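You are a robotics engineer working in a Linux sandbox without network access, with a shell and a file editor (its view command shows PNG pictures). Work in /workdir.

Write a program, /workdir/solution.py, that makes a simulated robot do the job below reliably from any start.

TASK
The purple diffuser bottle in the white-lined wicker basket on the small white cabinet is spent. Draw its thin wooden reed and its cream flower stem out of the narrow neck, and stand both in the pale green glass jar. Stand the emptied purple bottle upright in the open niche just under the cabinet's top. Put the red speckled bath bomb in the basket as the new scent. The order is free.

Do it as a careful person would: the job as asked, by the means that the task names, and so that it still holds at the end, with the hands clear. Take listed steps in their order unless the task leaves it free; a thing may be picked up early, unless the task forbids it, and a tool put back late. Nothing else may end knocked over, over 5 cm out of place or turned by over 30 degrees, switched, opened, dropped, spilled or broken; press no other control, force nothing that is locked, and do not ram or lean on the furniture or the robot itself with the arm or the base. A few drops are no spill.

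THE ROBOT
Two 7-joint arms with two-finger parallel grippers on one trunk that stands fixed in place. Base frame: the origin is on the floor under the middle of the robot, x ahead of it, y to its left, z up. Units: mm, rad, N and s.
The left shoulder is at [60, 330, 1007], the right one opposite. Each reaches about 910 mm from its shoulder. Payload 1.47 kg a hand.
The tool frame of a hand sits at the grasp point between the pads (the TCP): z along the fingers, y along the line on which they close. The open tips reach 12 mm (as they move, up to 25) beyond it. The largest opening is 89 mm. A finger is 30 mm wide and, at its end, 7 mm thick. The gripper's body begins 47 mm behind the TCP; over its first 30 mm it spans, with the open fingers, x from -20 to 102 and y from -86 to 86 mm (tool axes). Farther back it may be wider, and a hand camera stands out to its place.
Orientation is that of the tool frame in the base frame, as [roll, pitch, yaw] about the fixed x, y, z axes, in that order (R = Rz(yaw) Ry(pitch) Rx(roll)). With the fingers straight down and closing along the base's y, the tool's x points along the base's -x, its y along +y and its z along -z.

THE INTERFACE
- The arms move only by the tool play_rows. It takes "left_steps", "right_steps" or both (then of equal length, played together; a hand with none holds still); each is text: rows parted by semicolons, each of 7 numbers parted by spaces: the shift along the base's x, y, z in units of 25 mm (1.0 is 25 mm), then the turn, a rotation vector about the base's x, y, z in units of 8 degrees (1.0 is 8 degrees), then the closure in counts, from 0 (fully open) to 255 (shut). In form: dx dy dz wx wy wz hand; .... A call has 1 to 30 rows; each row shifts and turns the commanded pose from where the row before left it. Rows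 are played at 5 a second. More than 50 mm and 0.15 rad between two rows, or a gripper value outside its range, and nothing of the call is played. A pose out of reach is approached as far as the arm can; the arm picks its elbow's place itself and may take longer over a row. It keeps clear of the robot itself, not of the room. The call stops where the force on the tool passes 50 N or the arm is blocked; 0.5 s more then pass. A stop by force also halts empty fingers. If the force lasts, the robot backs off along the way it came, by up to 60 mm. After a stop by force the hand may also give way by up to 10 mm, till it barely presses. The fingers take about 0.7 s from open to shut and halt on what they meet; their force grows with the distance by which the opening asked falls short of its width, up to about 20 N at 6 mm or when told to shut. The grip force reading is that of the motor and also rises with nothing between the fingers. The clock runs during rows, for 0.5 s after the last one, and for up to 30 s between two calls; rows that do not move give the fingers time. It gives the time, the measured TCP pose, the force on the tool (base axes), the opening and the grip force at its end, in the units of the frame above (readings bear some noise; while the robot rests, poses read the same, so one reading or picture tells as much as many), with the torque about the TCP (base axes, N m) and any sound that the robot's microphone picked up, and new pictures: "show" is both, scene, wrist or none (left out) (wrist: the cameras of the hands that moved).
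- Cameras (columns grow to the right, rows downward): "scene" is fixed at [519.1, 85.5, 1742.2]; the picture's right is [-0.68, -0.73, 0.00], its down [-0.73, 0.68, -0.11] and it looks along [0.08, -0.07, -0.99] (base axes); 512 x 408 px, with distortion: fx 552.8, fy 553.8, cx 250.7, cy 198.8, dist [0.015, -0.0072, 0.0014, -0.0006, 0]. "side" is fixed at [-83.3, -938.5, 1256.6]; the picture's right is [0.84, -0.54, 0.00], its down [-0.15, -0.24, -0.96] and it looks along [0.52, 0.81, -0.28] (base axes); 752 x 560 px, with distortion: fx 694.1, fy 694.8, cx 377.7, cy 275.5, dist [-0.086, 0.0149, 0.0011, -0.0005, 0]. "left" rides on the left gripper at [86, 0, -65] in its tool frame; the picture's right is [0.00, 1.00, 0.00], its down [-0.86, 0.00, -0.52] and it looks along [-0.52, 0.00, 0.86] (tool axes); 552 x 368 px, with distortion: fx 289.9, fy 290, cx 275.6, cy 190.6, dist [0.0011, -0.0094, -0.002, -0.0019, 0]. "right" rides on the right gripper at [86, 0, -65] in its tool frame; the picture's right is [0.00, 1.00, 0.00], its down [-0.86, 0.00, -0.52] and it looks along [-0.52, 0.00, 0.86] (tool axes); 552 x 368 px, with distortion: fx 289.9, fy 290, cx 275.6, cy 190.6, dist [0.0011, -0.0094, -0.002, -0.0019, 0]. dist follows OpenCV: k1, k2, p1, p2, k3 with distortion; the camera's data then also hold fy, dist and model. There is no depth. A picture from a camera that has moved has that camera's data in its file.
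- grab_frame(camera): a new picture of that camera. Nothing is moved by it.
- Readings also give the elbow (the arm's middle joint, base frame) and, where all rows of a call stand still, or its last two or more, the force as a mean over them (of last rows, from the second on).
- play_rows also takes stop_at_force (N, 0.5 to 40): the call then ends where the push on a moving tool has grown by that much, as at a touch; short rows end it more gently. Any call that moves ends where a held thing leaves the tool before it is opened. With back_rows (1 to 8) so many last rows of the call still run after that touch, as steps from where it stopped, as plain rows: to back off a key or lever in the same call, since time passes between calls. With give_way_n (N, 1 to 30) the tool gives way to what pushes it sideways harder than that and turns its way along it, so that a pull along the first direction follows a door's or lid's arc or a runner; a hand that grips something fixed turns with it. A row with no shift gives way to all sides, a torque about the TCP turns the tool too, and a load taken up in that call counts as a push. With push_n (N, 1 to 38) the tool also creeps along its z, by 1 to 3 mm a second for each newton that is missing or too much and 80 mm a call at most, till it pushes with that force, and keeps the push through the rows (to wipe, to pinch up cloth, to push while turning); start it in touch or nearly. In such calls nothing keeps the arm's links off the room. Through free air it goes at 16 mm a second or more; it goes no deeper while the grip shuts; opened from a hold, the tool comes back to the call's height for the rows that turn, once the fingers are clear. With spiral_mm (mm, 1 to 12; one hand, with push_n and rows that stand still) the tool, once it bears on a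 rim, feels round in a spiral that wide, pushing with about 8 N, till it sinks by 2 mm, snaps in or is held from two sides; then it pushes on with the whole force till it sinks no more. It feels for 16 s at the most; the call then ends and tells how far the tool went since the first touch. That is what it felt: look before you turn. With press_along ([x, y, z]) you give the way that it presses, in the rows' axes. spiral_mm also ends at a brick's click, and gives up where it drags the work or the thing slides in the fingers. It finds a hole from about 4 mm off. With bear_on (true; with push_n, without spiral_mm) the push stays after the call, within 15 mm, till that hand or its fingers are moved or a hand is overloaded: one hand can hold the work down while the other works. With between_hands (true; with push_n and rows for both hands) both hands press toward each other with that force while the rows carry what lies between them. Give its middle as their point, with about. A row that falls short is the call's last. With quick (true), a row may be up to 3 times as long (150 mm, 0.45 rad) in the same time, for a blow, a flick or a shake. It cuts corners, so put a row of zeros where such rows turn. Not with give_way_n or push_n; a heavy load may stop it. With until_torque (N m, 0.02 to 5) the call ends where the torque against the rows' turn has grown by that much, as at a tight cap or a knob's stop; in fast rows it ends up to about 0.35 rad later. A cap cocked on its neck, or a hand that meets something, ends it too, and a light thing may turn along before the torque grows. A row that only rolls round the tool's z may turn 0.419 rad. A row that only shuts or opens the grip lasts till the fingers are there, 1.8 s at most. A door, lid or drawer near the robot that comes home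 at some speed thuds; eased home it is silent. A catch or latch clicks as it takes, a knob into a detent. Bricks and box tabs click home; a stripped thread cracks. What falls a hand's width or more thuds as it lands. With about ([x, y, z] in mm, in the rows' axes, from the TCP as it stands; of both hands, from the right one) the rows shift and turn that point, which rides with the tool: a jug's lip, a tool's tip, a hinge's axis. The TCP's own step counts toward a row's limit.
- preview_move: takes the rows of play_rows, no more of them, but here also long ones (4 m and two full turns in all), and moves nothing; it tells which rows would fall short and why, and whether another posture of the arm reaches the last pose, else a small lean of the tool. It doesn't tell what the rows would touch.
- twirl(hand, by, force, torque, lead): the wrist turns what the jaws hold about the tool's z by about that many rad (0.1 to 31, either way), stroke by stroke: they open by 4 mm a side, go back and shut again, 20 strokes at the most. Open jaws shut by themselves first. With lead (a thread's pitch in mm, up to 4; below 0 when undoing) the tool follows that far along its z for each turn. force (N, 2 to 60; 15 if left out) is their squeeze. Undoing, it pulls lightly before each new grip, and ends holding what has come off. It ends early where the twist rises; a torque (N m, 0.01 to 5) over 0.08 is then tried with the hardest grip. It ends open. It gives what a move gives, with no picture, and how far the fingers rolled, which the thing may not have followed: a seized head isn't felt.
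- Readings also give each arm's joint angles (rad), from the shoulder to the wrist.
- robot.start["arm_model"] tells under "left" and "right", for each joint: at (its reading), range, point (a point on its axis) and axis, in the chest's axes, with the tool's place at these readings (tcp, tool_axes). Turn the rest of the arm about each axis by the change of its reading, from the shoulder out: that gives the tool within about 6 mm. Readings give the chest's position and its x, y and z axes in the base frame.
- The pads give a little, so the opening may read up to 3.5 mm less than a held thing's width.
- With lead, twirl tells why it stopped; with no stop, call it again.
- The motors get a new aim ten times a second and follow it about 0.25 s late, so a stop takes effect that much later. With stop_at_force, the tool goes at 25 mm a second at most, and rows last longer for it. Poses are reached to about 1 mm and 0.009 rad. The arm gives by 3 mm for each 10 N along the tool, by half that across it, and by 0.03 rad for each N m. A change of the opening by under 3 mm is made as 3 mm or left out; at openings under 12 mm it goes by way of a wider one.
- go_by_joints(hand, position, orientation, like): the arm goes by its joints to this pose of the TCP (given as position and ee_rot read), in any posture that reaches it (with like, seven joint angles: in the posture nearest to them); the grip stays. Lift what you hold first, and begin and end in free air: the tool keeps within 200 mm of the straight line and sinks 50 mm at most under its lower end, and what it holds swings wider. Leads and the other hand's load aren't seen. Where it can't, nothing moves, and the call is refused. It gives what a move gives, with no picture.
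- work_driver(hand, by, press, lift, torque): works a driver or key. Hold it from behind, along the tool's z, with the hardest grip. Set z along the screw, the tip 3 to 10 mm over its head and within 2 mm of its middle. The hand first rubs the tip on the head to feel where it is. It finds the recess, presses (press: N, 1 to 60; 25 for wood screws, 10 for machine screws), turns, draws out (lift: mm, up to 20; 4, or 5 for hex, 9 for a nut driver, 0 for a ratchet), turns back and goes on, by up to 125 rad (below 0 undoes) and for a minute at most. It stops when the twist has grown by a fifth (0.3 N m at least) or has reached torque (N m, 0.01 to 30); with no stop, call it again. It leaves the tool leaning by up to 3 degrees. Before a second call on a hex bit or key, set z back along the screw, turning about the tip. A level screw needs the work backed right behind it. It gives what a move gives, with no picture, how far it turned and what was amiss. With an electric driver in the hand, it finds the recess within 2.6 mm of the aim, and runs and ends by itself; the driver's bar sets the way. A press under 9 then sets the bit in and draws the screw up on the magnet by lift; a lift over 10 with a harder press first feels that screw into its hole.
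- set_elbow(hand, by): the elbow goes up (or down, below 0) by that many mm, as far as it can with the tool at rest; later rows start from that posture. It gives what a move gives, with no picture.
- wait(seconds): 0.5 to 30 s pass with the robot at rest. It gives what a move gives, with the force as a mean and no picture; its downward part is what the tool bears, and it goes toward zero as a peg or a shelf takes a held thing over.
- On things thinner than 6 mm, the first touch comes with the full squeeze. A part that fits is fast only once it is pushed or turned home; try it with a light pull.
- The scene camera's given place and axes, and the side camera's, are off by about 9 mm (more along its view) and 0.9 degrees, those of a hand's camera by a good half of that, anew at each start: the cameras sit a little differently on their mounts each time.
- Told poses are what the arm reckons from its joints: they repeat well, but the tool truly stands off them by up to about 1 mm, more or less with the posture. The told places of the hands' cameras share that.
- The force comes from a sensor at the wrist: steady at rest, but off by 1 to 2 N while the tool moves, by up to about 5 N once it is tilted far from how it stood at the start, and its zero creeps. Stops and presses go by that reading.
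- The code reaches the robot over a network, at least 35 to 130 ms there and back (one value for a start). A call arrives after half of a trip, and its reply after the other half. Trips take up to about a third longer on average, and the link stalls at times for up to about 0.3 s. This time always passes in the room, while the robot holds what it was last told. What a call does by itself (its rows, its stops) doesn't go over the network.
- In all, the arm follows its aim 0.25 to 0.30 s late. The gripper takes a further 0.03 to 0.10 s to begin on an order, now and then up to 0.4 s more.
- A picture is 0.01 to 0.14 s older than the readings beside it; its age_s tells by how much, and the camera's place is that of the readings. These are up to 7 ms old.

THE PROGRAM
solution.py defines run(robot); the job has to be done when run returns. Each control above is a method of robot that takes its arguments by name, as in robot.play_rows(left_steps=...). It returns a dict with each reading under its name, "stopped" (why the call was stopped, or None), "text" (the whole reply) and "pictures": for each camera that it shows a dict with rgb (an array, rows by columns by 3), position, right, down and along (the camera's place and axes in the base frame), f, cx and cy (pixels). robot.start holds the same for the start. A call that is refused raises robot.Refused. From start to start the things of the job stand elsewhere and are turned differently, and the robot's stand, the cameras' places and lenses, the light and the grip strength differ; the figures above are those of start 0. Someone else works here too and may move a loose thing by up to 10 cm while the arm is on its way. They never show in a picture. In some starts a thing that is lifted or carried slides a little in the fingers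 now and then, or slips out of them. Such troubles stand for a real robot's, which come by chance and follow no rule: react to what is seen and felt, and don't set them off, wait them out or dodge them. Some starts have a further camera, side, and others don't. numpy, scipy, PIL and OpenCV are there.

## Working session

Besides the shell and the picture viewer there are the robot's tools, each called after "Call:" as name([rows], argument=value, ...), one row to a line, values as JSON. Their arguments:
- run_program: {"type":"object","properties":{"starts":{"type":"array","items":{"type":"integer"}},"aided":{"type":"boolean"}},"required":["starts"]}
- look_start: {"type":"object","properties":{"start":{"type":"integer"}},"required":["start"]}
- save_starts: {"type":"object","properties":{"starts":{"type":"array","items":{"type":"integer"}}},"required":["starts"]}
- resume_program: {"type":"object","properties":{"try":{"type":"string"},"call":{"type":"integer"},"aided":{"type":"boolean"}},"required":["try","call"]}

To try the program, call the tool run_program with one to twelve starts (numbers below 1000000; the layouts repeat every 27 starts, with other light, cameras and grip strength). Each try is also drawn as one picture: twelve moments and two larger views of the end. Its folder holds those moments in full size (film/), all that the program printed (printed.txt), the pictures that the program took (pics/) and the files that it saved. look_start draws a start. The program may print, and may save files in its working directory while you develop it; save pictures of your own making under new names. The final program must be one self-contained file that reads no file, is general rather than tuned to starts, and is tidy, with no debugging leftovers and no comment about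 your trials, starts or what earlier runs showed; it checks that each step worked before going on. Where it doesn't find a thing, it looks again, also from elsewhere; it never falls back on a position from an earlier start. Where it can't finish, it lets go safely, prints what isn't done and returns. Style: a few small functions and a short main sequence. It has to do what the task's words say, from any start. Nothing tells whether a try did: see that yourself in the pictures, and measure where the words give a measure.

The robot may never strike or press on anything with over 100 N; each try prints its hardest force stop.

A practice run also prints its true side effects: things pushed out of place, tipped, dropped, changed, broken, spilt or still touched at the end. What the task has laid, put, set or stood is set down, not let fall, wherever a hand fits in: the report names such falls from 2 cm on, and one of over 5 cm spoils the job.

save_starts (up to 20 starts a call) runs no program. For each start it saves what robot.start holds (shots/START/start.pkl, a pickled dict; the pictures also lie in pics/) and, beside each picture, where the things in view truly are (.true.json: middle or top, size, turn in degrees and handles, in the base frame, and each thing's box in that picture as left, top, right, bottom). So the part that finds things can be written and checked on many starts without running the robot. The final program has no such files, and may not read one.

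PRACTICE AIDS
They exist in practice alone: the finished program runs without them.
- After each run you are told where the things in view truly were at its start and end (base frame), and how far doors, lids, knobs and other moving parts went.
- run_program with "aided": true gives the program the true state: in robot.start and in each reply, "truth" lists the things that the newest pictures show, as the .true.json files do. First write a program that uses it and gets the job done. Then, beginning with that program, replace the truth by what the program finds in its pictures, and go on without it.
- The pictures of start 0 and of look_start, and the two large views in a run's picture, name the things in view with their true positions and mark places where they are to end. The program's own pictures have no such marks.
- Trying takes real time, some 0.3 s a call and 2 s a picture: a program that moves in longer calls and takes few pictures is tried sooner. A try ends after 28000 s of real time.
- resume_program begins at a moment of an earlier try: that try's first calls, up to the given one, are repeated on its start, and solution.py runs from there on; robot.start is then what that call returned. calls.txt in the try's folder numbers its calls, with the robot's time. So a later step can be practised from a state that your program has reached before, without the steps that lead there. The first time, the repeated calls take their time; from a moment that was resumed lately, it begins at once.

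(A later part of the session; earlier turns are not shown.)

```bash
cd /workdir; wc -l dev/*.py; cat dev/d_jobs.py
```

```text
   205 dev/a_geom.py
   270 dev/b_rig.py
    47 dev/base0.py
     3 dev/build.py
   357 dev/c_see.py
   212 dev/d_aided.py
   377 dev/d_jobs.py
    13 dev/data.py
    13 dev/e1.py
    26 dev/e2.py
     5 dev/ed.py
   156 dev/fake.py
    11 dev/fake_aside.py
    16 dev/fake_tip.py
    24 dev/fb.py
    24 dev/fb2.py
    16 dev/geo.py
     9 dev/kin.py
    16 dev/lay.py
    47 dev/model.py
    18 dev/mont.py
   276 dev/old2_b_rig.py
   205 dev/old_b_rig.py
    52 dev/old_z_debug.py
    36 dev/pe.py
     9 dev/q1.py
    19 dev/q2.py
    11 dev/q3.py
     6 dev/q4.py
    16 dev/q5.py
    20 dev/s1.py
    14 dev/s2.py
    37 dev/s3.py
    27 dev/s4.py
    19 dev/s5.py
     8 dev/s6.py
    18 dev/s7.py
    20 dev/s8.py
    24 dev/sj.py
    22 dev/sj_prep.py
    14 dev/t1.py
    14 dev/t2.py
    16 dev/t3.py
    16 dev/t4.py
    24 dev/t5.py
    11 dev/t6.py
     6 dev/t7.py
    16 dev/t8.py
    26 dev/t9.py
    14 dev/y_drop.py
   116 dev/z_debug.py
  2977 total


# ---------------------------------------------------------------- looking round

def lookout(hand, world):
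    """The pose from which a hand overlooks the cabinet."""
    x, y = (720, 40) if world.cabinet is None else world.cabinet[:2]
    side = np.sign(SHOULDER[hand.name][1])
    return np.array([np.clip(x - 220, 430, 550), y - 40 + 200 * side, 1120]), aim(-22 * side, 30)


def make_way(hand, world):
    hand.travel(shifted(lookout(hand, world), [-10, SHOULDER[hand.name][1] / 4, 0]), obstacles(world))


def unfold(left, right, world):
    """Turns both hands to face the cabinet, and finds how their cameras sit."""
    shots = [(hand.robot.start['pictures'][hand.name], hand.pose) for hand in (left, right)]
    right.move((np.array([370., -220, 1170]), right.pose[1]))
    for hand, shot in zip((left, right), shots):
        hand.travel(lookout(hand, world), obstacles(world))
        hand.correction = camera_correction([shot, (hand.picture(), hand.pose)])


def survey(left, right, world):
    """Finds everything with both cameras, and looks again from elsewhere while something is missing."""
    held = (left.thing, right.thing)
    for aside in ([0, 0, 0], [20, -60, 30], [40, 50, 60]):
        try:
            for hand in (left, right):
                hand.travel(shifted(lookout(hand, world), aside), obstacles(world))
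                hand.grip(0 if hand.thing else FULL_OPEN)
            world.locate_all([left.look(), right.look()], held)
            if all(place or name in held for name, place in world.places.items()):
                return
        except Trouble as trouble:
            print(trouble)


def within_reach(hand, p, axes):
    """0 for poses in easy reach, and below 0 by as much as they are farther."""
    return np.minimum(REACH - stretch(hand.name, p, axes), 0)


# ---------------------------------------------------------------- the stems

def drawing(hand, world, name):
    """The poses in which to near a stem that stands in the bottle, grip it, set it upright and draw it out. The reed is
    gripped near its top, the flower by its near petals."""
    foot, frame = world[name], world.poses[name][1]
    tilt, yaw = tilt_to(frame[:, 2]), hand.heading(foot)
    if name == 'flower':
        yaw += np.clip((bearing(frame[:, 0]) - yaw + 90) % 180 - 90, -25, 25)
    axes = tilt @ aim(yaw, np.arange(35, 0, -5))
    if name == 'flower':
        p = np.tile(foot + frame @ (HEAD_MIDDLE - 2 * UP) - HEAD_R * tilt @ slant(yaw, 90), (len(axes), 1))
    else:
        p = foot + 200 * frame[:, 2] - 8 * axes[..., 2]
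    best = np.argmax(np.minimum(REACH - stretch(hand.name, p, axes), 15) - 30 * (axes[:, 2, 2] < -.65))
    grip, upright = (p[best], axes[best]), (world['bottle'] + tilt.T @ (p[best] - foot), tilt.T @ axes[best])
    return [shifted(grip, -90 * level(grip[1][:, 2], 0)), grip, shifted(upright, 16 * UP), shifted(upright, 145 * UP)]


def fetch_stem(left, right, world, name):
    """Draws a stem out of the bottle with the left hand."""
    left.grip(44)
    path = drawing(left, world, name)
    over_jar = level(world['jar'], path[-1][0][2]), aim(left.heading(world['jar']), 30)
    left.travel_to_any([([*path, over_jar], 1), (path, 0)], obstacles(world))
    views = [left.look(), right.look()]
    world.confirm('bottle', views)
    world.locate_stem(name, views)
    _, grip, *out = drawing(left, world, name)
    if world.places[name] != 'bottle' or not near(path[1], grip, 20, .45):
        raise Trouble(f'the {name} is not where it was')
    left.way_out = [backed(grip, 40), left.pose]
    left.move(backed(grip, 40), grip, step=15.)
    left.take(name, world.take(name))
    left.way_out = out
    left.withdraw()


def leaning(hand, jar, x, rise, lean):
    """Poses with the held stem's foot above the jar's floor, from rows of the lean's azimuth, a yaw and a sidestep."""
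    side = slant(x[..., 0] + 90, 90)
    foot = jar + x[..., 2:] * side - 16 * lean / 28 * slant(x[..., 0], 90) + (4 + rise) * UP
    return hand.carrying(foot, turn(side, lean) @ turn(UP, x[..., 1]) @ hand.upright(hand.heading(jar)))


def room_for_pick(hand, world, stems):
    """How much room each of many sets of points on a stem leaves for taking the bomb."""
    if world.places['bomb'] != 'top':
        return np.full(len(stems), np.inf)
    rooms = []
    for grip, out, room in plan_pick(hand, world, 'bottle'):
        swept = cKDTree(np.vstack([riding(hand_cloud(70), *shifted(grip, d * out)) for d in (0, 50, 100)]))
        rooms.append(np.minimum(swept.query(stems, distance_upper_bound=70)[0].min(1) / 3 - 4, room + 6))
    return np.max(rooms, 0)


def plan_leanings(hand, world):
    """Ways to stand the held stem in the jar, and their merits. The two stems are to lean side by side toward the
    robot, if the hand has room for that and the way to the bomb stays open."""
    x = grid(np.arange(-120, 121, 12), [0, -15, 15, 30], [0, -7, 7])
    cost = abs(x) @ [1 / 18, 1 / 40, 1 / 7]
    x[:, 0] += bearing(-world['jar']) + {'flower': 20, 'reed': -30}[hand.thing]
    first, last, settled = (leaning(hand, world['jar'], x, rise, lean) for rise, lean in ((25, 0), (2, 28), (0, 35)))
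    stem, others = riding(BODY[hand.thing], *hand.hold), obstacles(world, 'jar', 'cabinet')
    room = np.min([clearance(hand_cloud(60), *pose, obstacles(world) + hand.other.shapes()) for pose in (last, backed(last, 70))], 0)
    margins = np.minimum([room, clearance(stem[10:], *last, others), room_for_pick(hand.other, world, riding(stem, *settled))], 14)
    crossing = np.min([clearance(stem[:10], *pose, others) for pose in (first, last)], 0).clip(max=-6)
    merit = margins.min(0) + .3 * margins.mean(0) + .4 * crossing + within_reach(hand, *last) / 2 - cost
    best = best_of_each(x[:, 0], merit)[:10]
    return x[best], merit[best]


def put_stem(left, right, world, name):
    """Stands the held stem in the jar, while the right camera watches both."""
    def pose(x, rise, lean=0):
        return leaning(left, world['jar'], x, rise, lean)

    def watch():
        view = right.look()
        world.confirm('jar', [view])
        find_held(left, [view], before)
    right.travel((level(world['jar'], 1020) - 230 * slant(58, 90), aim(35, 15)), obstacles(world))
    before = right.look()
    world.confirm('jar', [before])
    ways, merits = plan_leanings(left, world)
    paths = [[pose(x, 125), pose(x, 40), pose(x, 2, 28), backed(pose(x, 2, 28), 70)] for x in ways]
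    x = ways[left.travel_to_any(zip(paths, merits), obstacles(world))]
    watch()
    left.way_out = [pose(x, 125)]
    left.move(pose(x, 95), step=15.)
    watch()
    left.move(pose(x, 87), step=15.)
    if left.feel(pose(x, 40), force=4.):
        raise Trouble(f'the {name} did not go into the jar')
    left.way_out.insert(0, left.pose)
    left.move(pose(x, 32, 14), pose(x, 24, 28), step=12., angle=.07)
    world.confirm('jar', [right.look()])
    left.feel(pose(x, 2, 28), force=3.)
    world.note(name, 'jar', left.held())
    left.way_out = [backed(left.pose, 70)]
    left.let_go(60)
    left.withdraw()


# ---------------------------------------------------------------- the bottle

def lip(world):
    return world['bottle'] + 97 * world.poses['bottle'][1][:, 2]


def plan_lip_grips(hand, world):
    """Grips on the lip of the bottle, be it standing or tipped, and their merits. They leave its body free for the
    other hand."""
    x, heading = grid(np.arange(0, 360, 5), np.arange(5, 36, 6), [0, 180], [8, 16]), hand.heading(lip(world))
    x = x[(x[:, 1] == 5) | (x[:, 2] == 0)]
    axes = world.poses['bottle'][1] @ aim(heading + x[:, 0], x[:, 1], x[:, 2])
    p, shapes = lip(world) - x[:, 3:] * axes[..., 2], obstacles(world, 'bottle')
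    if world.places['bottle'] == 'basket':
        shapes = obstacles(world, 'bottle', 'basket') + [hollow(lambda q: q[..., 2] - RIM_Z, basket_inside(world.basket, 3))]
    room = np.min([clearance(hand_cloud(46), p - d * axes[..., 2], axes, shapes) for d in (0, 35, 80)], 0)
    unusual = 2 * Rot.from_matrix(axes @ aim(heading, 35).T).magnitude() + x[:, 3] / 8
    merit = np.minimum(room, 8) + within_reach(hand, p, axes) - unusual
    return [((p[i], axes[i]), merit[i]) for i in best_of_each(x[:, 1] + x[:, 2], merit) if room[i] > -12]


def fetch_bottle(left, right, world, name):
    """Lifts the empty bottle by its lip with the left hand."""
    if 'bottle' in world.places.values():
        raise Trouble('the bottle is not empty')
    left.grip(46)
    grips, thought = plan_lip_grips(left, world), lip(world)
    paths = [([backed(grip, 100), grip, shifted(grip, 120 * UP)], merit) for grip, merit in grips]
    grip = grips[left.travel_to_any(paths, obstacles(world))][0]
    world.confirm(name, [left.look()])
    grip = shifted(grip, lip(world) - thought)
    left.way_out = [left.pose]
    left.move(backed(grip, 60), grip, step=12.)
    left.take(name, world.take(name))
    left.way_out = [shifted(grip, 120 * UP)]
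    left.withdraw()


def hand_over(giver, taker, world, giving, grip, onward):
    """Passes a thing from one hand to the other. It is offered in one pose and taken in another, if it sits as thought.
    If it can, the taker holds its arm so that it can go straight on through some further poses."""
    path = [backed(grip, 130), grip]
    taker.travel_to_any([(path + onward, 2), (path, 0)], obstacles(world))
    giver.travel(giving, obstacles(world), then=[backed(giving, 90)])
    thought = giver.held()
    find_held(giver, [taker.look()])
    if giver.thing == 'bottle' and (giver.held()[1][2, 2] < .98 or giver.pose[1][2, 2] < -.72):
        raise Trouble('the bottle has turned in the fingers')
    grip = shifted(grip, giver.held()[0] - thought[0])
    taker.way_out = [taker.pose]
    taker.move(backed(grip, 60), grip, step=15.)
    opening = taker.asked
    taker.take(giver.thing, giver.held())
    taker.way_out, giver.way_out = [], [backed(giver.pose, 90)]
    giver.let_go(opening)
    giver.withdraw()
    make_way(giver, world)


def put_bottle(left, right, world, name):
    """Passes the bottle to the right hand, which takes it low and stands it in the niche."""
    cabinet, station = turn(UP, world.cabinet[2]), np.array([500., 0, 1020])
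    spot, axes = level(world.cabinet, NICHE_Z) + cabinet @ [-45, -10, 0], cabinet @ aim(np.interp(world.cabinet[0], [590, 690], [38, 15]), 22)
    end = backed((spot + 37 * UP, axes), 3)
    front, edge = (shifted(end, cabinet @ [x, 0, 40]) for x in (-115, -58))
    if left.thing:
        right.grip(70)
        hand_over(left, right, world, left.carrying(station, left.upright(-45)), backed((station + 37 * UP, aim(45, 22)), 3), [front, end])
    right.travel(front, obstacles(world), then=[end])
    right.way_out = [edge, front]
    right.move(edge, step=20.)
    if not right.feel(shifted(end, 16 * UP), shifted(end, -14 * UP), force=4.):
        raise Trouble('the bottle met no floor in the niche')
    right.way_out = [backed(right.pose, 50), front]
    right.let_go(64.)
    right.withdraw()
    p, fit = find_body(name, [right.look()], spot, [25, 25, 0])
    world.note(name, 'niche' if fit > .2 else None, (p, UPRIGHT))


# ---------------------------------------------------------------- the bath bomb

def plan_bomb(hand, shapes, width, low, high, placing):
    """Grips on the bomb with their ways out and their room, the roomiest first. The fingers' yaw, pitch and roll and the
    way's angle to them are searched, and further numbers, which placing turns into the bomb's middle, its offset from
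    the TCP and a cost."""
    cloud, yaw = hand_cloud(width), hand.heading(placing((np.array(low) + high) / 2)[0])

    def poses(x):
        axes, (middle, hold, cost) = aim(x[..., 0], x[..., 1], x[..., 2]), placing(x[..., 4:])
        out = (axes @ (slant(0, x[..., 3]) * [1, 1, -1])[..., None])[..., 0]
        return middle - (axes @ hold[..., None])[..., 0], axes, out, middle + 0 * out, cost

    def score(x):
        p, axes, out, middle, cost = poses(x)
        s = np.minimum(within_reach(hand, p, axes), within_reach(hand, p + 90 * out, axes)) - 50
        ok = s == -50
        room = [clearance(cloud, p[ok] + d * out[ok], axes[ok], shapes) for d in (0, 20, 45, 80)]
        room += [gap((middle + d * out)[ok, None], shapes) - BOMB_R + 4 for d in (20, 45, 70, 100)]
        s[ok] = np.minimum(np.min(room, 0), 14) - (cost + .005 * abs(x[:, 2]))[ok]
        return s
    found = [search(score, [yaw - 40, 30, roll, -25, *low], [yaw + 40, 88, roll + 60, 25, *high], 200, 4) for roll in range(-120, 120, 60)]
    return [(poses(x)[:2], poses(x)[2], room) for x, room in sorted(found, key=lambda pair: -pair[1])]


def plan_pick(hand, world, *skip):
    return plan_bomb(hand, obstacles(world, 'bomb', *skip), 70, [4], [10], lambda x: (world['bomb'], x * UP, .4 * (x[..., 0] - 4)))


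def plan_placing(left, right, world):
    """The hand that is to set the bomb down, which is the left one if the right has too little room, and its options."""
    shapes = obstacles(world, 'bomb')

    def plan(hand):
        def placing(x):
            middle = level(world.basket, BASKET_FLOOR_Z + BOMB_R) + x @ turn(UP, world.basket[2]).T
            tight = np.maximum(BOMB_R + 5 - gap((middle + 15 * UP)[..., None, :], shapes), 0)
            return middle, hand.hold[0] if hand.thing == 'bomb' else 7 * UP, .3 * x[..., 2] + tight
        return hand, plan_bomb(hand, shapes, 66, [-45, -60, 0], [45, 60, 12], placing)
    first = plan(left if left.thing == 'bomb' else right)
    if first[0] is left or first[1][0][2] > 2:
        return first
    second = plan(left)
    return second if second[1][0][2] > first[1][0][2] + 2 else first


def approach_bomb(hand, world, options):
    """Goes to the way in of the best grip that has room and that the arm can get to."""
    paths = [([shifted(grip, 95 * out), grip], room) for grip, out, room in options if room > -3]
    return options[hand.travel_to_any(paths, obstacles(world))][:2]


def fetch_bomb(left, right, world, name):
    """Lifts the bomb with the right hand."""
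    make_way(left, world)
    right.grip(70)
    grip, out = approach_bomb(right, world, plan_pick(right, world))
    grip = shifted(grip, world.confirm(name, [right.look()]))
    right.way_out = [shifted(grip, 95 * out)]
    right.move(shifted(grip, 60 * out), grip, step=12.)
    right.take(name, world.take(name))
    right.withdraw()


def put_bomb(left, right, world, name):
    """Sets the held bomb down on the basket's floor."""
    hand, options = plan_placing(left, right, world)
    if not hand.thing:
        station = np.array([470., 0, 1080])
        left.grip(76)
        hand_over(right, left, world, right.carrying(station, aim(60, 25)), backed((station, aim(-60, 25, -90)), 7),
                  [shifted(options[0][0], 95 * options[0][1])])
    end, out = approach_bomb(hand, world, options)
    world.confirm_basket([hand.other.look()])
    hand.way_out = [hand.pose]
    hand.move(shifted(end, 30 * out), step=15.)
    hand.feel(end, shifted(end, -15 * UP), force=4.)
    if hand.held()[0][2] > BASKET_FLOOR_Z + BOMB_R + 25:
        raise Trouble('the bomb did not get down into the basket')
    hand.way_out = [shifted(hand.pose, 95 * out)]
    hand.let_go(66)
    hand.withdraw()
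    world.locate_body(name, [hand.look()])


# ---------------------------------------------------------------- the job

def set_aside(left, right, world):
    """Sets what is still held down where there is most room on the cabinet."""
    hand = left if left.thing else right
    cloud, axes = hand.cloud(), hand.upright(hand.heading(level(world.cabinet, 0)))
    middle = level(world.cabinet, TOP_Z + 20 + BOMB_R * (hand.thing == 'bomb'))

    def pose(x):
        return hand.carrying(middle + x * [1, 1, 0], turn(UP, x[..., 2]) @ axes)
    x, room = search(lambda x: clearance(cloud, *pose(x), obstacles(world)), [-75, -160, -45], [75, 160, 45], 800, 4)
    if room < 2:
        raise Trouble(f'there is no room to set the {hand.thing} down')
    hand.travel(shifted(pose(x), 100 * UP), obstacles(world), then=[pose(x)])
    hand.way_out = [hand.pose]
    hand.move(shifted(pose(x), 20 * UP), step=15.)
    if not hand.feel(shifted(pose(x), -35 * UP)):
        raise Trouble(f'the {hand.thing} met nothing to rest on')
    hand.way_out = [backed(hand.pose, 80)]
    hand.let_go(min(hand.width + 20, FULL_OPEN))
    hand.withdraw()


def back_off(left, right, world):
    for hand in (left, right):
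        hand.withdraw()
    for hand in (left, right):
        hand.travel(lookout(hand, world), obstacles(world))


def attempt(step, left, right, world, *more):
    """Does a step. If it fails, tells why and takes the hands back."""
    try:
        step(left, right, world, *more)
    except Trouble as trouble:
        print(trouble)
        if step is not back_off:
            attempt(back_off, left, right, world)


def transfer(left, right, world, name):
    """Takes a thing to its goal, from where it is or from the hand that holds it already."""
    fetch, put = {'bottle': (fetch_bottle, put_bottle), 'bomb': (fetch_bomb, put_bomb)}.get(name, (fetch_stem, put_stem))
    if name not in (left.thing, right.thing):
        fetch(left, right, world, name)
    put(left, right, world, name)


def run(robot):
    left, right, world = Hand(robot, 'left'), Hand(robot, 'right'), World()
    left.other, right.other = right, left
    attempt(unfold, left, right, world)
    attempt(survey, left, right, world)
    for name in [*GOAL, *GOAL]:
        for _ in range(4):
            held = left.thing or right.thing
            if held == name or not held and world.basket is not None and world.places[name] not in (None, GOAL[name]):
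                attempt(transfer, left, right, world, name)
                attempt(survey, left, right, world)
        if left.thing or right.thing:
            attempt(set_aside, left, right, world)
            attempt(survey, left, right, world)
    undone = [f'the {name} is not seen in the {goal}' for name, goal in GOAL.items() if world.places[name] != goal]
    print('Not done: ' + '; '.join(undone) if undone else 'All done.')
```

```bash
cd /workdir; cat dev/a_geom.py dev/b_rig.py
```

```text
"""Moves the reed and the flower to the jar, the bottle to the niche and the bath bomb to the basket."""
from itertools import islice

import cv2
import numpy as np
from scipy.spatial import cKDTree
from scipy.spatial.transform import Rotation as Rot

ACROSS, UP, UPRIGHT = np.array([0., 1., 0.]), np.array([0., 0., 1.]), np.eye(3)
RANDOM = np.random.default_rng(0)

SHOULDER = {'left': np.array([60., 330., 1007.]), 'right': np.array([60., -330., 1007.])}
FULL_OPEN, REACH, LINK_R = 88.8, 641., 58.

# Sizes of the furniture and of the things, in mm. A thing's pose is the middle of its foot (of the bomb: its middle)
# and its axes, with z along it.
TOP_Z, NICHE_Z, CEILING_Z, BASKET_FLOOR_Z, RIM_Z, JAR_RIM_Z = 782., 560., 766., 787., 870., 857.
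BOMB_R, HEAD_R, HEAD_MIDDLE = 29., 34., np.array([0., -5., 158.])
STEM_LENGTH = {'reed': 231., 'flower': 158.}
HELD_WIDTH = {'reed': (1.5, 6), 'flower': (4, 14), 'bottle': (22, 48), 'bomb': (52, 63)}
GOAL = {'flower': 'jar', 'reed': 'jar', 'bottle': 'niche', 'bomb': 'basket'}


class Trouble(Exception):
    """A step did not work."""


class Refusal(Trouble):
    """The robot refused a call, and nothing moved."""


# ---------------------------------------------------------------- geometry

def unit(v):
    return v / np.linalg.norm(v, axis=-1, keepdims=True)


def turn(axis, degrees):
    return Rot.from_rotvec(np.radians(degrees)[..., None] * axis).as_matrix()


def aim(yaw, pitch, roll=0.):
    """Tool axes for fingers that head along yaw and dip by pitch; at roll 0 the camera is on top."""
    angles = np.stack(np.broadcast_arrays(yaw, pitch, roll), -1)
    return Rot.from_euler('ZYX', angles, degrees=True).as_matrix() @ [[0, 0, 1], [0, -1, 0], [1, 0, 0]]


def slant(azimuth, lean):
    """Unit vector that leans from the vertical toward an azimuth."""
    a, b = np.broadcast_arrays(np.radians(azimuth), np.radians(lean))
    return np.stack([np.cos(a) * np.sin(b), np.sin(a) * np.sin(b), np.cos(b)], -1)


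def bearing(v):
    return np.degrees(np.arctan2(v[1], v[0]))


def tilt_to(along):
    """The least turn that takes the vertical to a direction."""
    return Rot.align_vectors([along], [UP])[0].as_matrix()


def riding(points, p, axes):
    """Where points that ride with a pose are, for one pose or many."""
    return points @ np.swapaxes(axes, -1, -2) + p[..., None, :]


def level(point, z):
    return np.array([point[0], point[1], z])


def grid(*values):
    """All combinations of some values, as rows."""
    return np.stack(np.meshgrid(*values, indexing='ij'), -1).reshape(-1, len(values)).astype(float)


def best_of_each(kinds, merits):
    """The indices of the best of each kind, the best first."""
    order = np.argsort(-merits)
    return order[np.sort(np.unique(kinds[order], return_index=True)[1])]


def search(score, low, high, first=600, rounds=6):
    """Maximises a batch score over a box by random search that narrows round the best points."""
    low, high = np.array(low, float), np.array(high, float)
    x = RANDOM.uniform(low, high, (first, len(low)))
    s = score(x)
    for i in range(rounds):
        best = np.argsort(-s)[:16]
        near = np.repeat(x[best], 8, 0) + RANDOM.normal(size=(128, len(low))) * (high - low) * .1 * .6 ** i
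        near = np.clip(near, low, high)
        x, s = np.vstack([x[best], near]), np.r_[s[best], score(near)]
    return x[s.argmax()], s.max()


# ---------------------------------------------------------------- clearance

def outside(q):
    return np.linalg.norm(np.maximum(q, 0), axis=-1) + np.minimum(q.max(-1), 0)


def box(frame, low, high, rounding=0.):
    """Signed distance to a box given in a frame (x, y, yaw)."""
    axes, low, high = turn(UP, frame[2]), np.array(low), np.array(high)
    middle = level(frame, 0) + axes @ (low + high) / 2
    return lambda p: outside(abs((p - middle) @ axes) - (high - low) / 2 + rounding) - rounding


def rod(a, b, radius):
    def distance(p):
        d = p - (a + b) / 2
        s = d @ unit(b - a)
        across = np.sqrt(np.maximum((d * d).sum(-1) - s * s, 0))
        return outside(np.stack([abs(s) - np.linalg.norm(b - a) / 2, across - radius], -1))
    return distance


def ball(middle, radius):
    return lambda p: np.linalg.norm(p - middle, axis=-1) - radius


def hollow(outer, inner):
    return lambda p: np.maximum(outer(p), -inner(p))


# The robot's stand, and the space behind it.
TRUNK = [box([0, 0, 0], [-145, -450, 690], [145, 450, 745]), rod(0 * UP, 745 * UP, 80.), lambda p: p[..., 0] + 220,
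         *[rod(level(shoulder, 745), level(shoulder, 890), 65.) for shoulder in SHOULDER.values()]]


def thing_shapes(name, p, axes):
    """The stems are made thick, so that they cannot pass between the points that stand for a hand."""
    if name == 'bomb':
        return [ball(p, BOMB_R + 1)]
    length, radius = {'tin': (28, 43), 'jar': (75, 30), 'bottle': (108, 22), 'reed': (238, 12), 'flower': (158, 12)}[name]
    head = [ball(p + axes @ HEAD_MIDDLE, HEAD_R)] if name == 'flower' else []
    return [rod(p, p + length * axes[:, 2], radius)] + head


def basket_inside(basket, more=0.):
    return box(basket, [-77 - more, -92 - more, BASKET_FLOOR_Z], [77 + more, 92 + more, 1000])


def obstacles(world, *skip):
    """Signed distance functions of the room and of everything found in it, apart from the things named."""
    if world.basket is None:
        return [box([0, 0, 0], [250, -2000, 0], [2000, 2000, 900]), box([0, 0, 0], [500, -2000, 0], [2000, 2000, 1030]),
                box([0, 0, 0], [350, 470, 0], [2000, 2000, 1350]), lambda p: 690 - p[..., 0]]
    cabinet, basket = world.cabinet, world.basket
    shapes = {
        'room': [box(cabinet, [105, -2000, 0], [500, 2000, 2500]), box(cabinet, [-230, 470, 500], [200, 1000, 1350]),
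                 box(cabinet, [-340, -900, 620], [200, -290, 810], 60), box(cabinet, [-60, -800, 800], [105, -340, 1030])],
        'cabinet': [hollow(box(cabinet, [-105, -194, 0], [105, 194, TOP_Z]),
                           box(cabinet, [-200, -175, NICHE_Z], [98, 175, CEILING_Z])),
                    box(cabinet, [-120, -185, 0], [-100, 185, NICHE_Z])],
        'basket': [hollow(box(basket, [-86, -101, TOP_Z], [86, 101, RIM_Z]), basket_inside(basket))],
        **{name: thing_shapes(name, *pose) for name, pose in world.poses.items()}}
    return [distance for name, parts in shapes.items() if name not in skip for distance in parts]


def skin(low, high, step):
    """Points on the faces of a box."""
    points = grid(*[np.linspace(a, b, int(np.ceil((b - a) / step)) + 1) for a, b in zip(low, high)])
    return points[((points == low) | (points == high)).any(1)]


def hand_cloud(width):
    """Points on the gripper's outside, in tool axes, at an opening."""
    tip, knuckle_y, knuckle_z = (np.interp(width, [0, 36, 60, 89], v)
                                 for v in ([25, 25, 22, 13], [52, 69, 77, 87], [-42, -50, -57, -72]))
    y = width / 2
    links = [np.linspace([14 * s, y + 16, tip - 42], [7 * s, knuckle_y, knuckle_z], 6) for s in (-1, 1)]
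    finger = np.vstack([skin([-15, y + 1, tip - 13], [15, y + 7, tip], 10), skin([-15, y + 1, tip - 44], [15, y + 14, tip - 13], 16), *links])
    body = skin([-26, -50, -165], [26, 50, -47], 15)
    body[:, 0] *= np.interp(body[:, 2], [-150, -47], [1.45, 1])
    camera = np.vstack([skin([72, -15, -100], [108, 15, -65], 18), np.linspace([78, 0, -93], [36, 0, -126], 5)])
    return np.vstack([finger, finger * [1, -1, 1], body, camera,
                      skin([-62, -22, -127], [-35, 22, -85], 16), rings(*[(45, z) for z in range(-300, -170, 20)])[::2]])


def rings(*profile):
    """Points on a turned body, from pairs of radius and height."""
    return np.vstack([radius * slant(np.arange(0, 360, 12), 90) + height * UP for radius, height in profile])


BODY = {'jar': rings((27, 4), (29, 74)), 'bottle': rings((17, 3), (21, 56), (17, 99), (17, 107)),
        'bomb': rings(*[(30.5 * np.cos(a), 30.5 * np.sin(a)) for a in np.radians(np.arange(-77, 78, 22))]),
        'reed': np.linspace(0 * UP, 231 * UP, 24),
        'flower': np.vstack([np.linspace(0 * UP, 124 * UP, 13), HEAD_MIDDLE + HEAD_R * slant(0, np.arange(0, 360, 20))])}


def gap(points, shapes):
    return np.min([distance(points).min(-1) for distance in shapes], 0)


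def clearance(cloud, p, axes, shapes):
    """Least distance to the shapes from a cloud that rides with the tool, for each of many tool poses."""
    return gap(riding(cloud, p, axes), shapes)


def stretch(hand, p, axes):
    """How far the wrist has to be from the shoulder for each tool pose."""
    w = p - 247 * axes[..., 2] - SHOULDER[hand]
    s = (w * axes[..., 2]).sum(-1)
    return np.hypot(s, np.sqrt(np.maximum((w * w).sum(-1) - s * s, 0)) - 76)


# ---------------------------------------------------------------- arms and hands

def trace(poses, step, angle):
    """The straight lines through some poses, cut into pieces of at most step mm and angle rad."""
    path = [poses[0]]
    for a, b in zip(poses, poses[1:]):
        twist = Rot.from_matrix(b[1] @ a[1].T).as_rotvec()
        n = max(1, int(np.ceil(max(np.linalg.norm(b[0] - a[0]) / step, np.linalg.norm(twist) / angle))))
        path += [(a[0] + t * (b[0] - a[0]), Rot.from_rotvec(t * twist).as_matrix() @ a[1]) for t in np.arange(1, n + 1) / n]
    return path


def shifted(pose, by):
    return pose[0] + by, pose[1]


def backed(pose, by):
    return pose[0] - by * pose[1][..., 2], pose[1]


def near(a, b, distance, angle):
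    return len(trace([a, b], distance, angle)) == 2


class Arm:
    """Kinematics of one arm, for many postures at once."""

    def __init__(self, start, name):
        self.model = {key: np.array(value) for key, value in start['arm_model'][name].items()}
        self.chest = np.array(start['chest position'])
        self.low, self.high = self.model['range'].T
        self.high[5] = min(self.high[5], 2.5)

    def chain(self, q):
        """The TCP, the tool's axes, the Jacobian, and points along the middle of the links."""
        m, axes, origin, points, lines = self.model, np.tile(np.eye(3), (len(q), 1, 1)), self.chest, [], []
        for point, line, angle in zip(m['point'], unit(m['axis']), (q - m['at']).T):
            points.append(axes @ point + origin)
            lines.append(axes @ line)
            axes = axes @ turn(line, np.degrees(angle))
            origin = points[-1] - axes @ point
        p = axes @ m['tcp'] + origin
        jacobian = np.stack([np.c_[np.cross(line, p - point) / 300, line] for point, line in zip(points, lines)], 2)
        bend = points[4] + lines[4] * ((points[3] - points[4]) * lines[4]).sum(1, keepdims=True)
        corners = [*points[1:4], bend, points[5]]
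        links = [np.linspace(a, b, n, axis=1)[:, 1:] for a, b, n in zip(corners, corners[1:], (4, 2, 2, 6))]
        return p, axes @ m['tool_axes'].T, jacobian, np.concatenate(links, 1)

    def step(self, q, pose):
        """One step toward a pose with the least joint motion, as the robot takes it, and the distance that was left."""
        p, axes, jacobian, _ = self.chain(q)
        error = np.c_[(pose[0] - p) / 300, Rot.from_matrix(pose[1] @ axes.swapaxes(1, 2)).as_rotvec()]
        move = jacobian.swapaxes(1, 2) @ np.linalg.solve(jacobian @ jacobian.swapaxes(1, 2) + 2e-4 * np.eye(6), error[..., None])
        move = move[..., 0] / np.maximum(abs(move).max(1) / .5, 1)
        return np.clip(q + move, self.low, self.high), 300 * np.linalg.norm(error, axis=1)

    def solve(self, q, pose, steps):
        for _ in range(steps):
            q, left = self.step(q, pose)
        return q, left

    def comfort(self, q, path, shapes):
        """How well the arm follows a path from each posture: 0 if it meets a joint's limit, a singularity or an
        obstacle, 1 if it stays well away from all of them."""
        worst = np.ones(len(q))
        for pose in path:
            q, left = self.solve(q, pose, 2)
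            _, _, jacobian, links = self.chain(q)
            worst = np.min([worst, 2 - left / 4, np.minimum(q - self.low, self.high - q).min(1) / .3,
                            np.linalg.svd(jacobian, compute_uv=False)[:, -1] / .15, (gap(links, shapes) - LINK_R) / 50], 0)
        return worst

    def postures(self, now, path, shapes):
        """Unlike postures for the start of a path, the comfortable ones near the present posture first."""
        seeds = np.vstack([now + RANDOM.normal(size=(300, 7)) * np.linspace(0, 1, 300)[:, None],
                           RANDOM.uniform(self.low, self.high, (900, 7))])
        q, left = self.solve(np.clip(seeds, self.low, self.high), path[0], 20)
        q = q[(left < 1) & (self.comfort(q, path[:1], shapes) > .25)]
        if not len(q):
            return
        comfort = self.comfort(q, path, shapes)
        sprawl = np.maximum(abs(q[:, 1]) - 1.1, 0)
        order = np.argsort(np.linalg.norm(q - now, axis=1) + 8 * np.maximum(.8 - comfort, 0) + 5 * sprawl)
        q = q[order[comfort[order] > .25]]
        while len(q):
            yield q[0]
            q = q[abs(q - q[0]).max(1) > .5]

    def detours(self, now, end):
        """Routes between two postures: straight, and by way of postures with the tool higher, farther back or aside."""
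        yield np.array([now, end])
        q = np.linspace(now, end, 3)
        p, axes, _, _ = self.chain(q)
        for shift in ([0, 0, 60], -60 * axes[..., 2], [-60, 0, 0], [-70, 0, 70], [0, 0, 140], -130 * axes[..., 2],
                      [-140, 0, 0], [-140, 0, 140], [-30, 60, 60], [-30, -60, 60], *RANDOM.normal([-70, 0, 120], 80, (8, 3, 3))):
            vias = self.solve(q, (p + shift, axes), 6)[0]
            yield from (np.array([now, *vias[chosen], end]) for chosen in ([1], [0, 2], [0, 1, 2]))


def between(route, step):
    """The straight lines through some postures, cut into pieces in which no joint turns by more than step."""
    pieces = [np.linspace(a, b, int(abs(b - a).max() / step) + 2)[1:] for a, b in zip(route, route[1:])]
    return np.vstack([route[0], *pieces])


class Hand:
    """One arm with its gripper and camera. A pose is a pair of the TCP and the tool's axes."""

    def __init__(self, robot, name):
        self.robot, self.name, self.reading = robot, name, robot.start
        self.arm, self.other = Arm(robot.start, name), None
        self.asked, self.correction = FULL_OPEN, np.zeros(3)
        self.thing, self.hold, self.way_out = None, None, []

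    def call(self, control, **arguments):
        """Works one of the robot's controls, makes sure that the load is still there, and tells why it stopped, if it did."""
        try:
            self.reading = control(**arguments)
        except self.robot.Refused as refusal:
            raise Refusal(f'the {self.name} arm refused: {refusal}')
        if self.thing and self.width < 1.5:
            lost, self.thing = self.thing, None
            raise Trouble(f'the {lost} slipped out of the {self.name} hand')
        return self.reading['stopped']

    def read(self, what):
        return np.array(self.reading[f'{self.name}_{what}'])

    @property
    def pose(self):
        return self.read('position'), Rot.from_euler('xyz', self.read('ee_rot')).as_matrix()

    @property
    def width(self):
        return float(self.read('grip_width'))

    def heading(self, point):
        return bearing(point - SHOULDER[self.name])

    def cloud(self):
        """Points on the gripper and on what it holds, in tool axes."""
        load = [riding(BODY[self.thing], *self.hold)] if self.thing else []
        return np.vstack([hand_cloud(max(self.width, self.asked)), *load])

    def shapes(self):
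        """The gripper, its camera and the arm, as obstacles to the other arm."""
        p, axes = self.pose
        links = self.arm.chain(self.read('joint angles')[None])[3][0]
        return [rod(p - 20 * axes[:, 2], p - 290 * axes[:, 2], 60.), ball(p + axes @ [90, 0, -85], 30.),
                lambda x: np.linalg.norm(x[..., None, :] - links, axis=-1).min(-1) - LINK_R]

    def picture(self):
        """A picture from the hand's camera. An overexposed one is taken anew, twice at most."""
        pictures = []
        while len(pictures) < 3 and all((picture['rgb'].min(2) > 240).mean() > .1 for picture in pictures):
            pictures.append(self.robot.grab_frame(camera=self.name)['pictures'][self.name])
        return min(pictures, key=lambda picture: picture['rgb'].mean())

    def look(self):
        return View(self.picture(), self.correction)

    def play(self, path, **options):
        """Plays a path as rows, and tells why it was stopped, if it was."""
        closure = round(255 * (1 - self.asked / FULL_OPEN))
        steps = [[*(b[0] - a[0]) / 25, *Rot.from_matrix(b[1] @ a[1].T).as_rotvec(degrees=True) / 8]
                 for a, b in zip(path, path[1:])]
        rows = [' '.join(f'{value:.4f}' for value in step) + f' {closure}' for step in steps]
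        for i in range(0, len(rows), 30):
            if self.call(self.robot.play_rows, **{self.name + '_steps': ';'.join(rows[i:i + 30])}, **options):
                return self.reading['stopped']

    def move(self, *poses, step=30., angle=.12):
        """Goes through the poses in straight lines, and has to arrive."""
        stopped = self.play(trace([self.pose, *poses], step, angle))
        if stopped or not near(self.pose, poses[-1], 6, .05):
            raise Trouble(f'the {self.name} hand did not arrive: {stopped or "it fell short"}')

    def feel(self, *poses, force=5.):
        """Creeps through the poses and tells whether it touched something on the way."""
        return bool(self.play(trace([self.pose, *poses], 4, .04), stop_at_force=force))

    def swing(self, posture, pose):
        """Goes a short way by the joints, or along the same curve by rows if the robot will not."""
        try:
            stopped = self.call(self.robot.go_by_joints, hand=self.name, position=pose[0].tolist(), like=posture.tolist(),
                                orientation=Rot.from_matrix(pose[1]).as_euler('xyz').tolist())
        except Refusal:
            return self.move(*zip(*self.arm.chain(np.linspace(self.read('joint angles'), posture, 5)[1:-1])[:2]), pose)
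        if stopped or abs(self.read('joint angles') - posture).max() > 1:
            raise Trouble(f'the {self.name} arm did not get to its posture: {stopped or "it took another"}')

    def plan(self, path, shapes):
        """A route round the obstacles to a posture from which the arm can follow a path, or None."""
        shapes, now, cloud = shapes + self.other.shapes() + TRUNK, self.read('joint angles'), self.cloud()
        best, least = None, np.inf
        for end in islice(self.arm.postures(now, trace(path, 25, .1), shapes), 6):
            for route in self.arm.detours(now, end):
                p, axes, _, links = self.arm.chain(between(route, .05))
                own = np.linalg.norm(riding(cloud[::20], p, axes)[:, :, None] - links[:, None, :7], axis=-1).min((1, 2))
                room = np.min([clearance(cloud, p, axes, shapes), gap(links, shapes) - LINK_R, own - LINK_R], 0)
                gone = np.cumsum(np.linalg.norm(np.diff(p, axis=0, prepend=p[:1]), axis=1))
                wanted = np.minimum(room[0] + gone / 4, room[-1] + (gone[-1] - gone) / 4).clip(max=30) - 5
                lack = (wanted - room).max()
                if lack < least and room.min() > min(room[0], room[-1], 7) - 4:
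                    best, least = route, lack
                if least <= 0:
                    return best
        return best

    def travel(self, goal, shapes, then=()):
        if then or not near(self.pose, goal, 5, .03):
            self.travel_to_any([([goal, *then], 0)], shapes)

    def travel_to_any(self, options, shapes):
        """Goes to the start of one of some paths, and tells which. They come with their merits, the highest first; a
        long swing counts against a path."""
        best, chosen = -np.inf, None
        for index, (path, merit) in enumerate(options):
            route = self.plan(path, shapes) if merit > best else None
            if route is not None:
                merit -= (2 if self.thing else .3) * max(abs(route[-1] - route[0]).max() - 2, 0)
                if merit > best:
                    best, chosen = merit, (index, path[0], between(route, .6)[1:])
        if chosen is None:
            raise Trouble(f'the {self.name} arm finds no way')
        index, goal, postures = chosen
        for posture, pose in zip(postures, [*zip(*self.arm.chain(postures)[:2])][:-1] + [goal]):
            self.swing(posture, pose)
        return index

    def grip(self, width):
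        if width != self.asked:
            self.asked = width
            self.play([self.pose] * 2)

    def take(self, name, pose):
        """Shuts the fingers on a thing that is at a pose."""
        opening = self.asked
        self.grip(0)
        if not HELD_WIDTH[name][0] < self.width < HELD_WIDTH[name][1]:
            self.grip(opening)
            raise Trouble(f'the {self.name} hand missed the {name}')
        p, axes = self.pose
        self.thing, self.hold = name, (axes.T @ (pose[0] - p), axes.T @ pose[1])

    def withdraw(self):
        """Leaves a tight place by the way noted for it."""
        poses, self.way_out = self.way_out, []
        if poses:
            self.move(*poses, step=15.)

    def let_go(self, width):
        self.thing = None
        self.grip(width)

    def held(self):
        """The pose of the held thing."""
        p, axes = self.pose
        return p + axes @ self.hold[0], axes @ self.hold[1]

    def carrying(self, place, axes):
        """The pose with these axes that has the held thing at a place."""
        return place - axes @ self.hold[0], axes

    def upright(self, yaw):
        """The axes with which the held thing stands upright and the fingers head along yaw."""
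        axes = tilt_to(self.held()[1][:, 2]).T @ self.pose[1]
        return turn(UP, yaw - bearing(axes[:, 2])) @ axes
```

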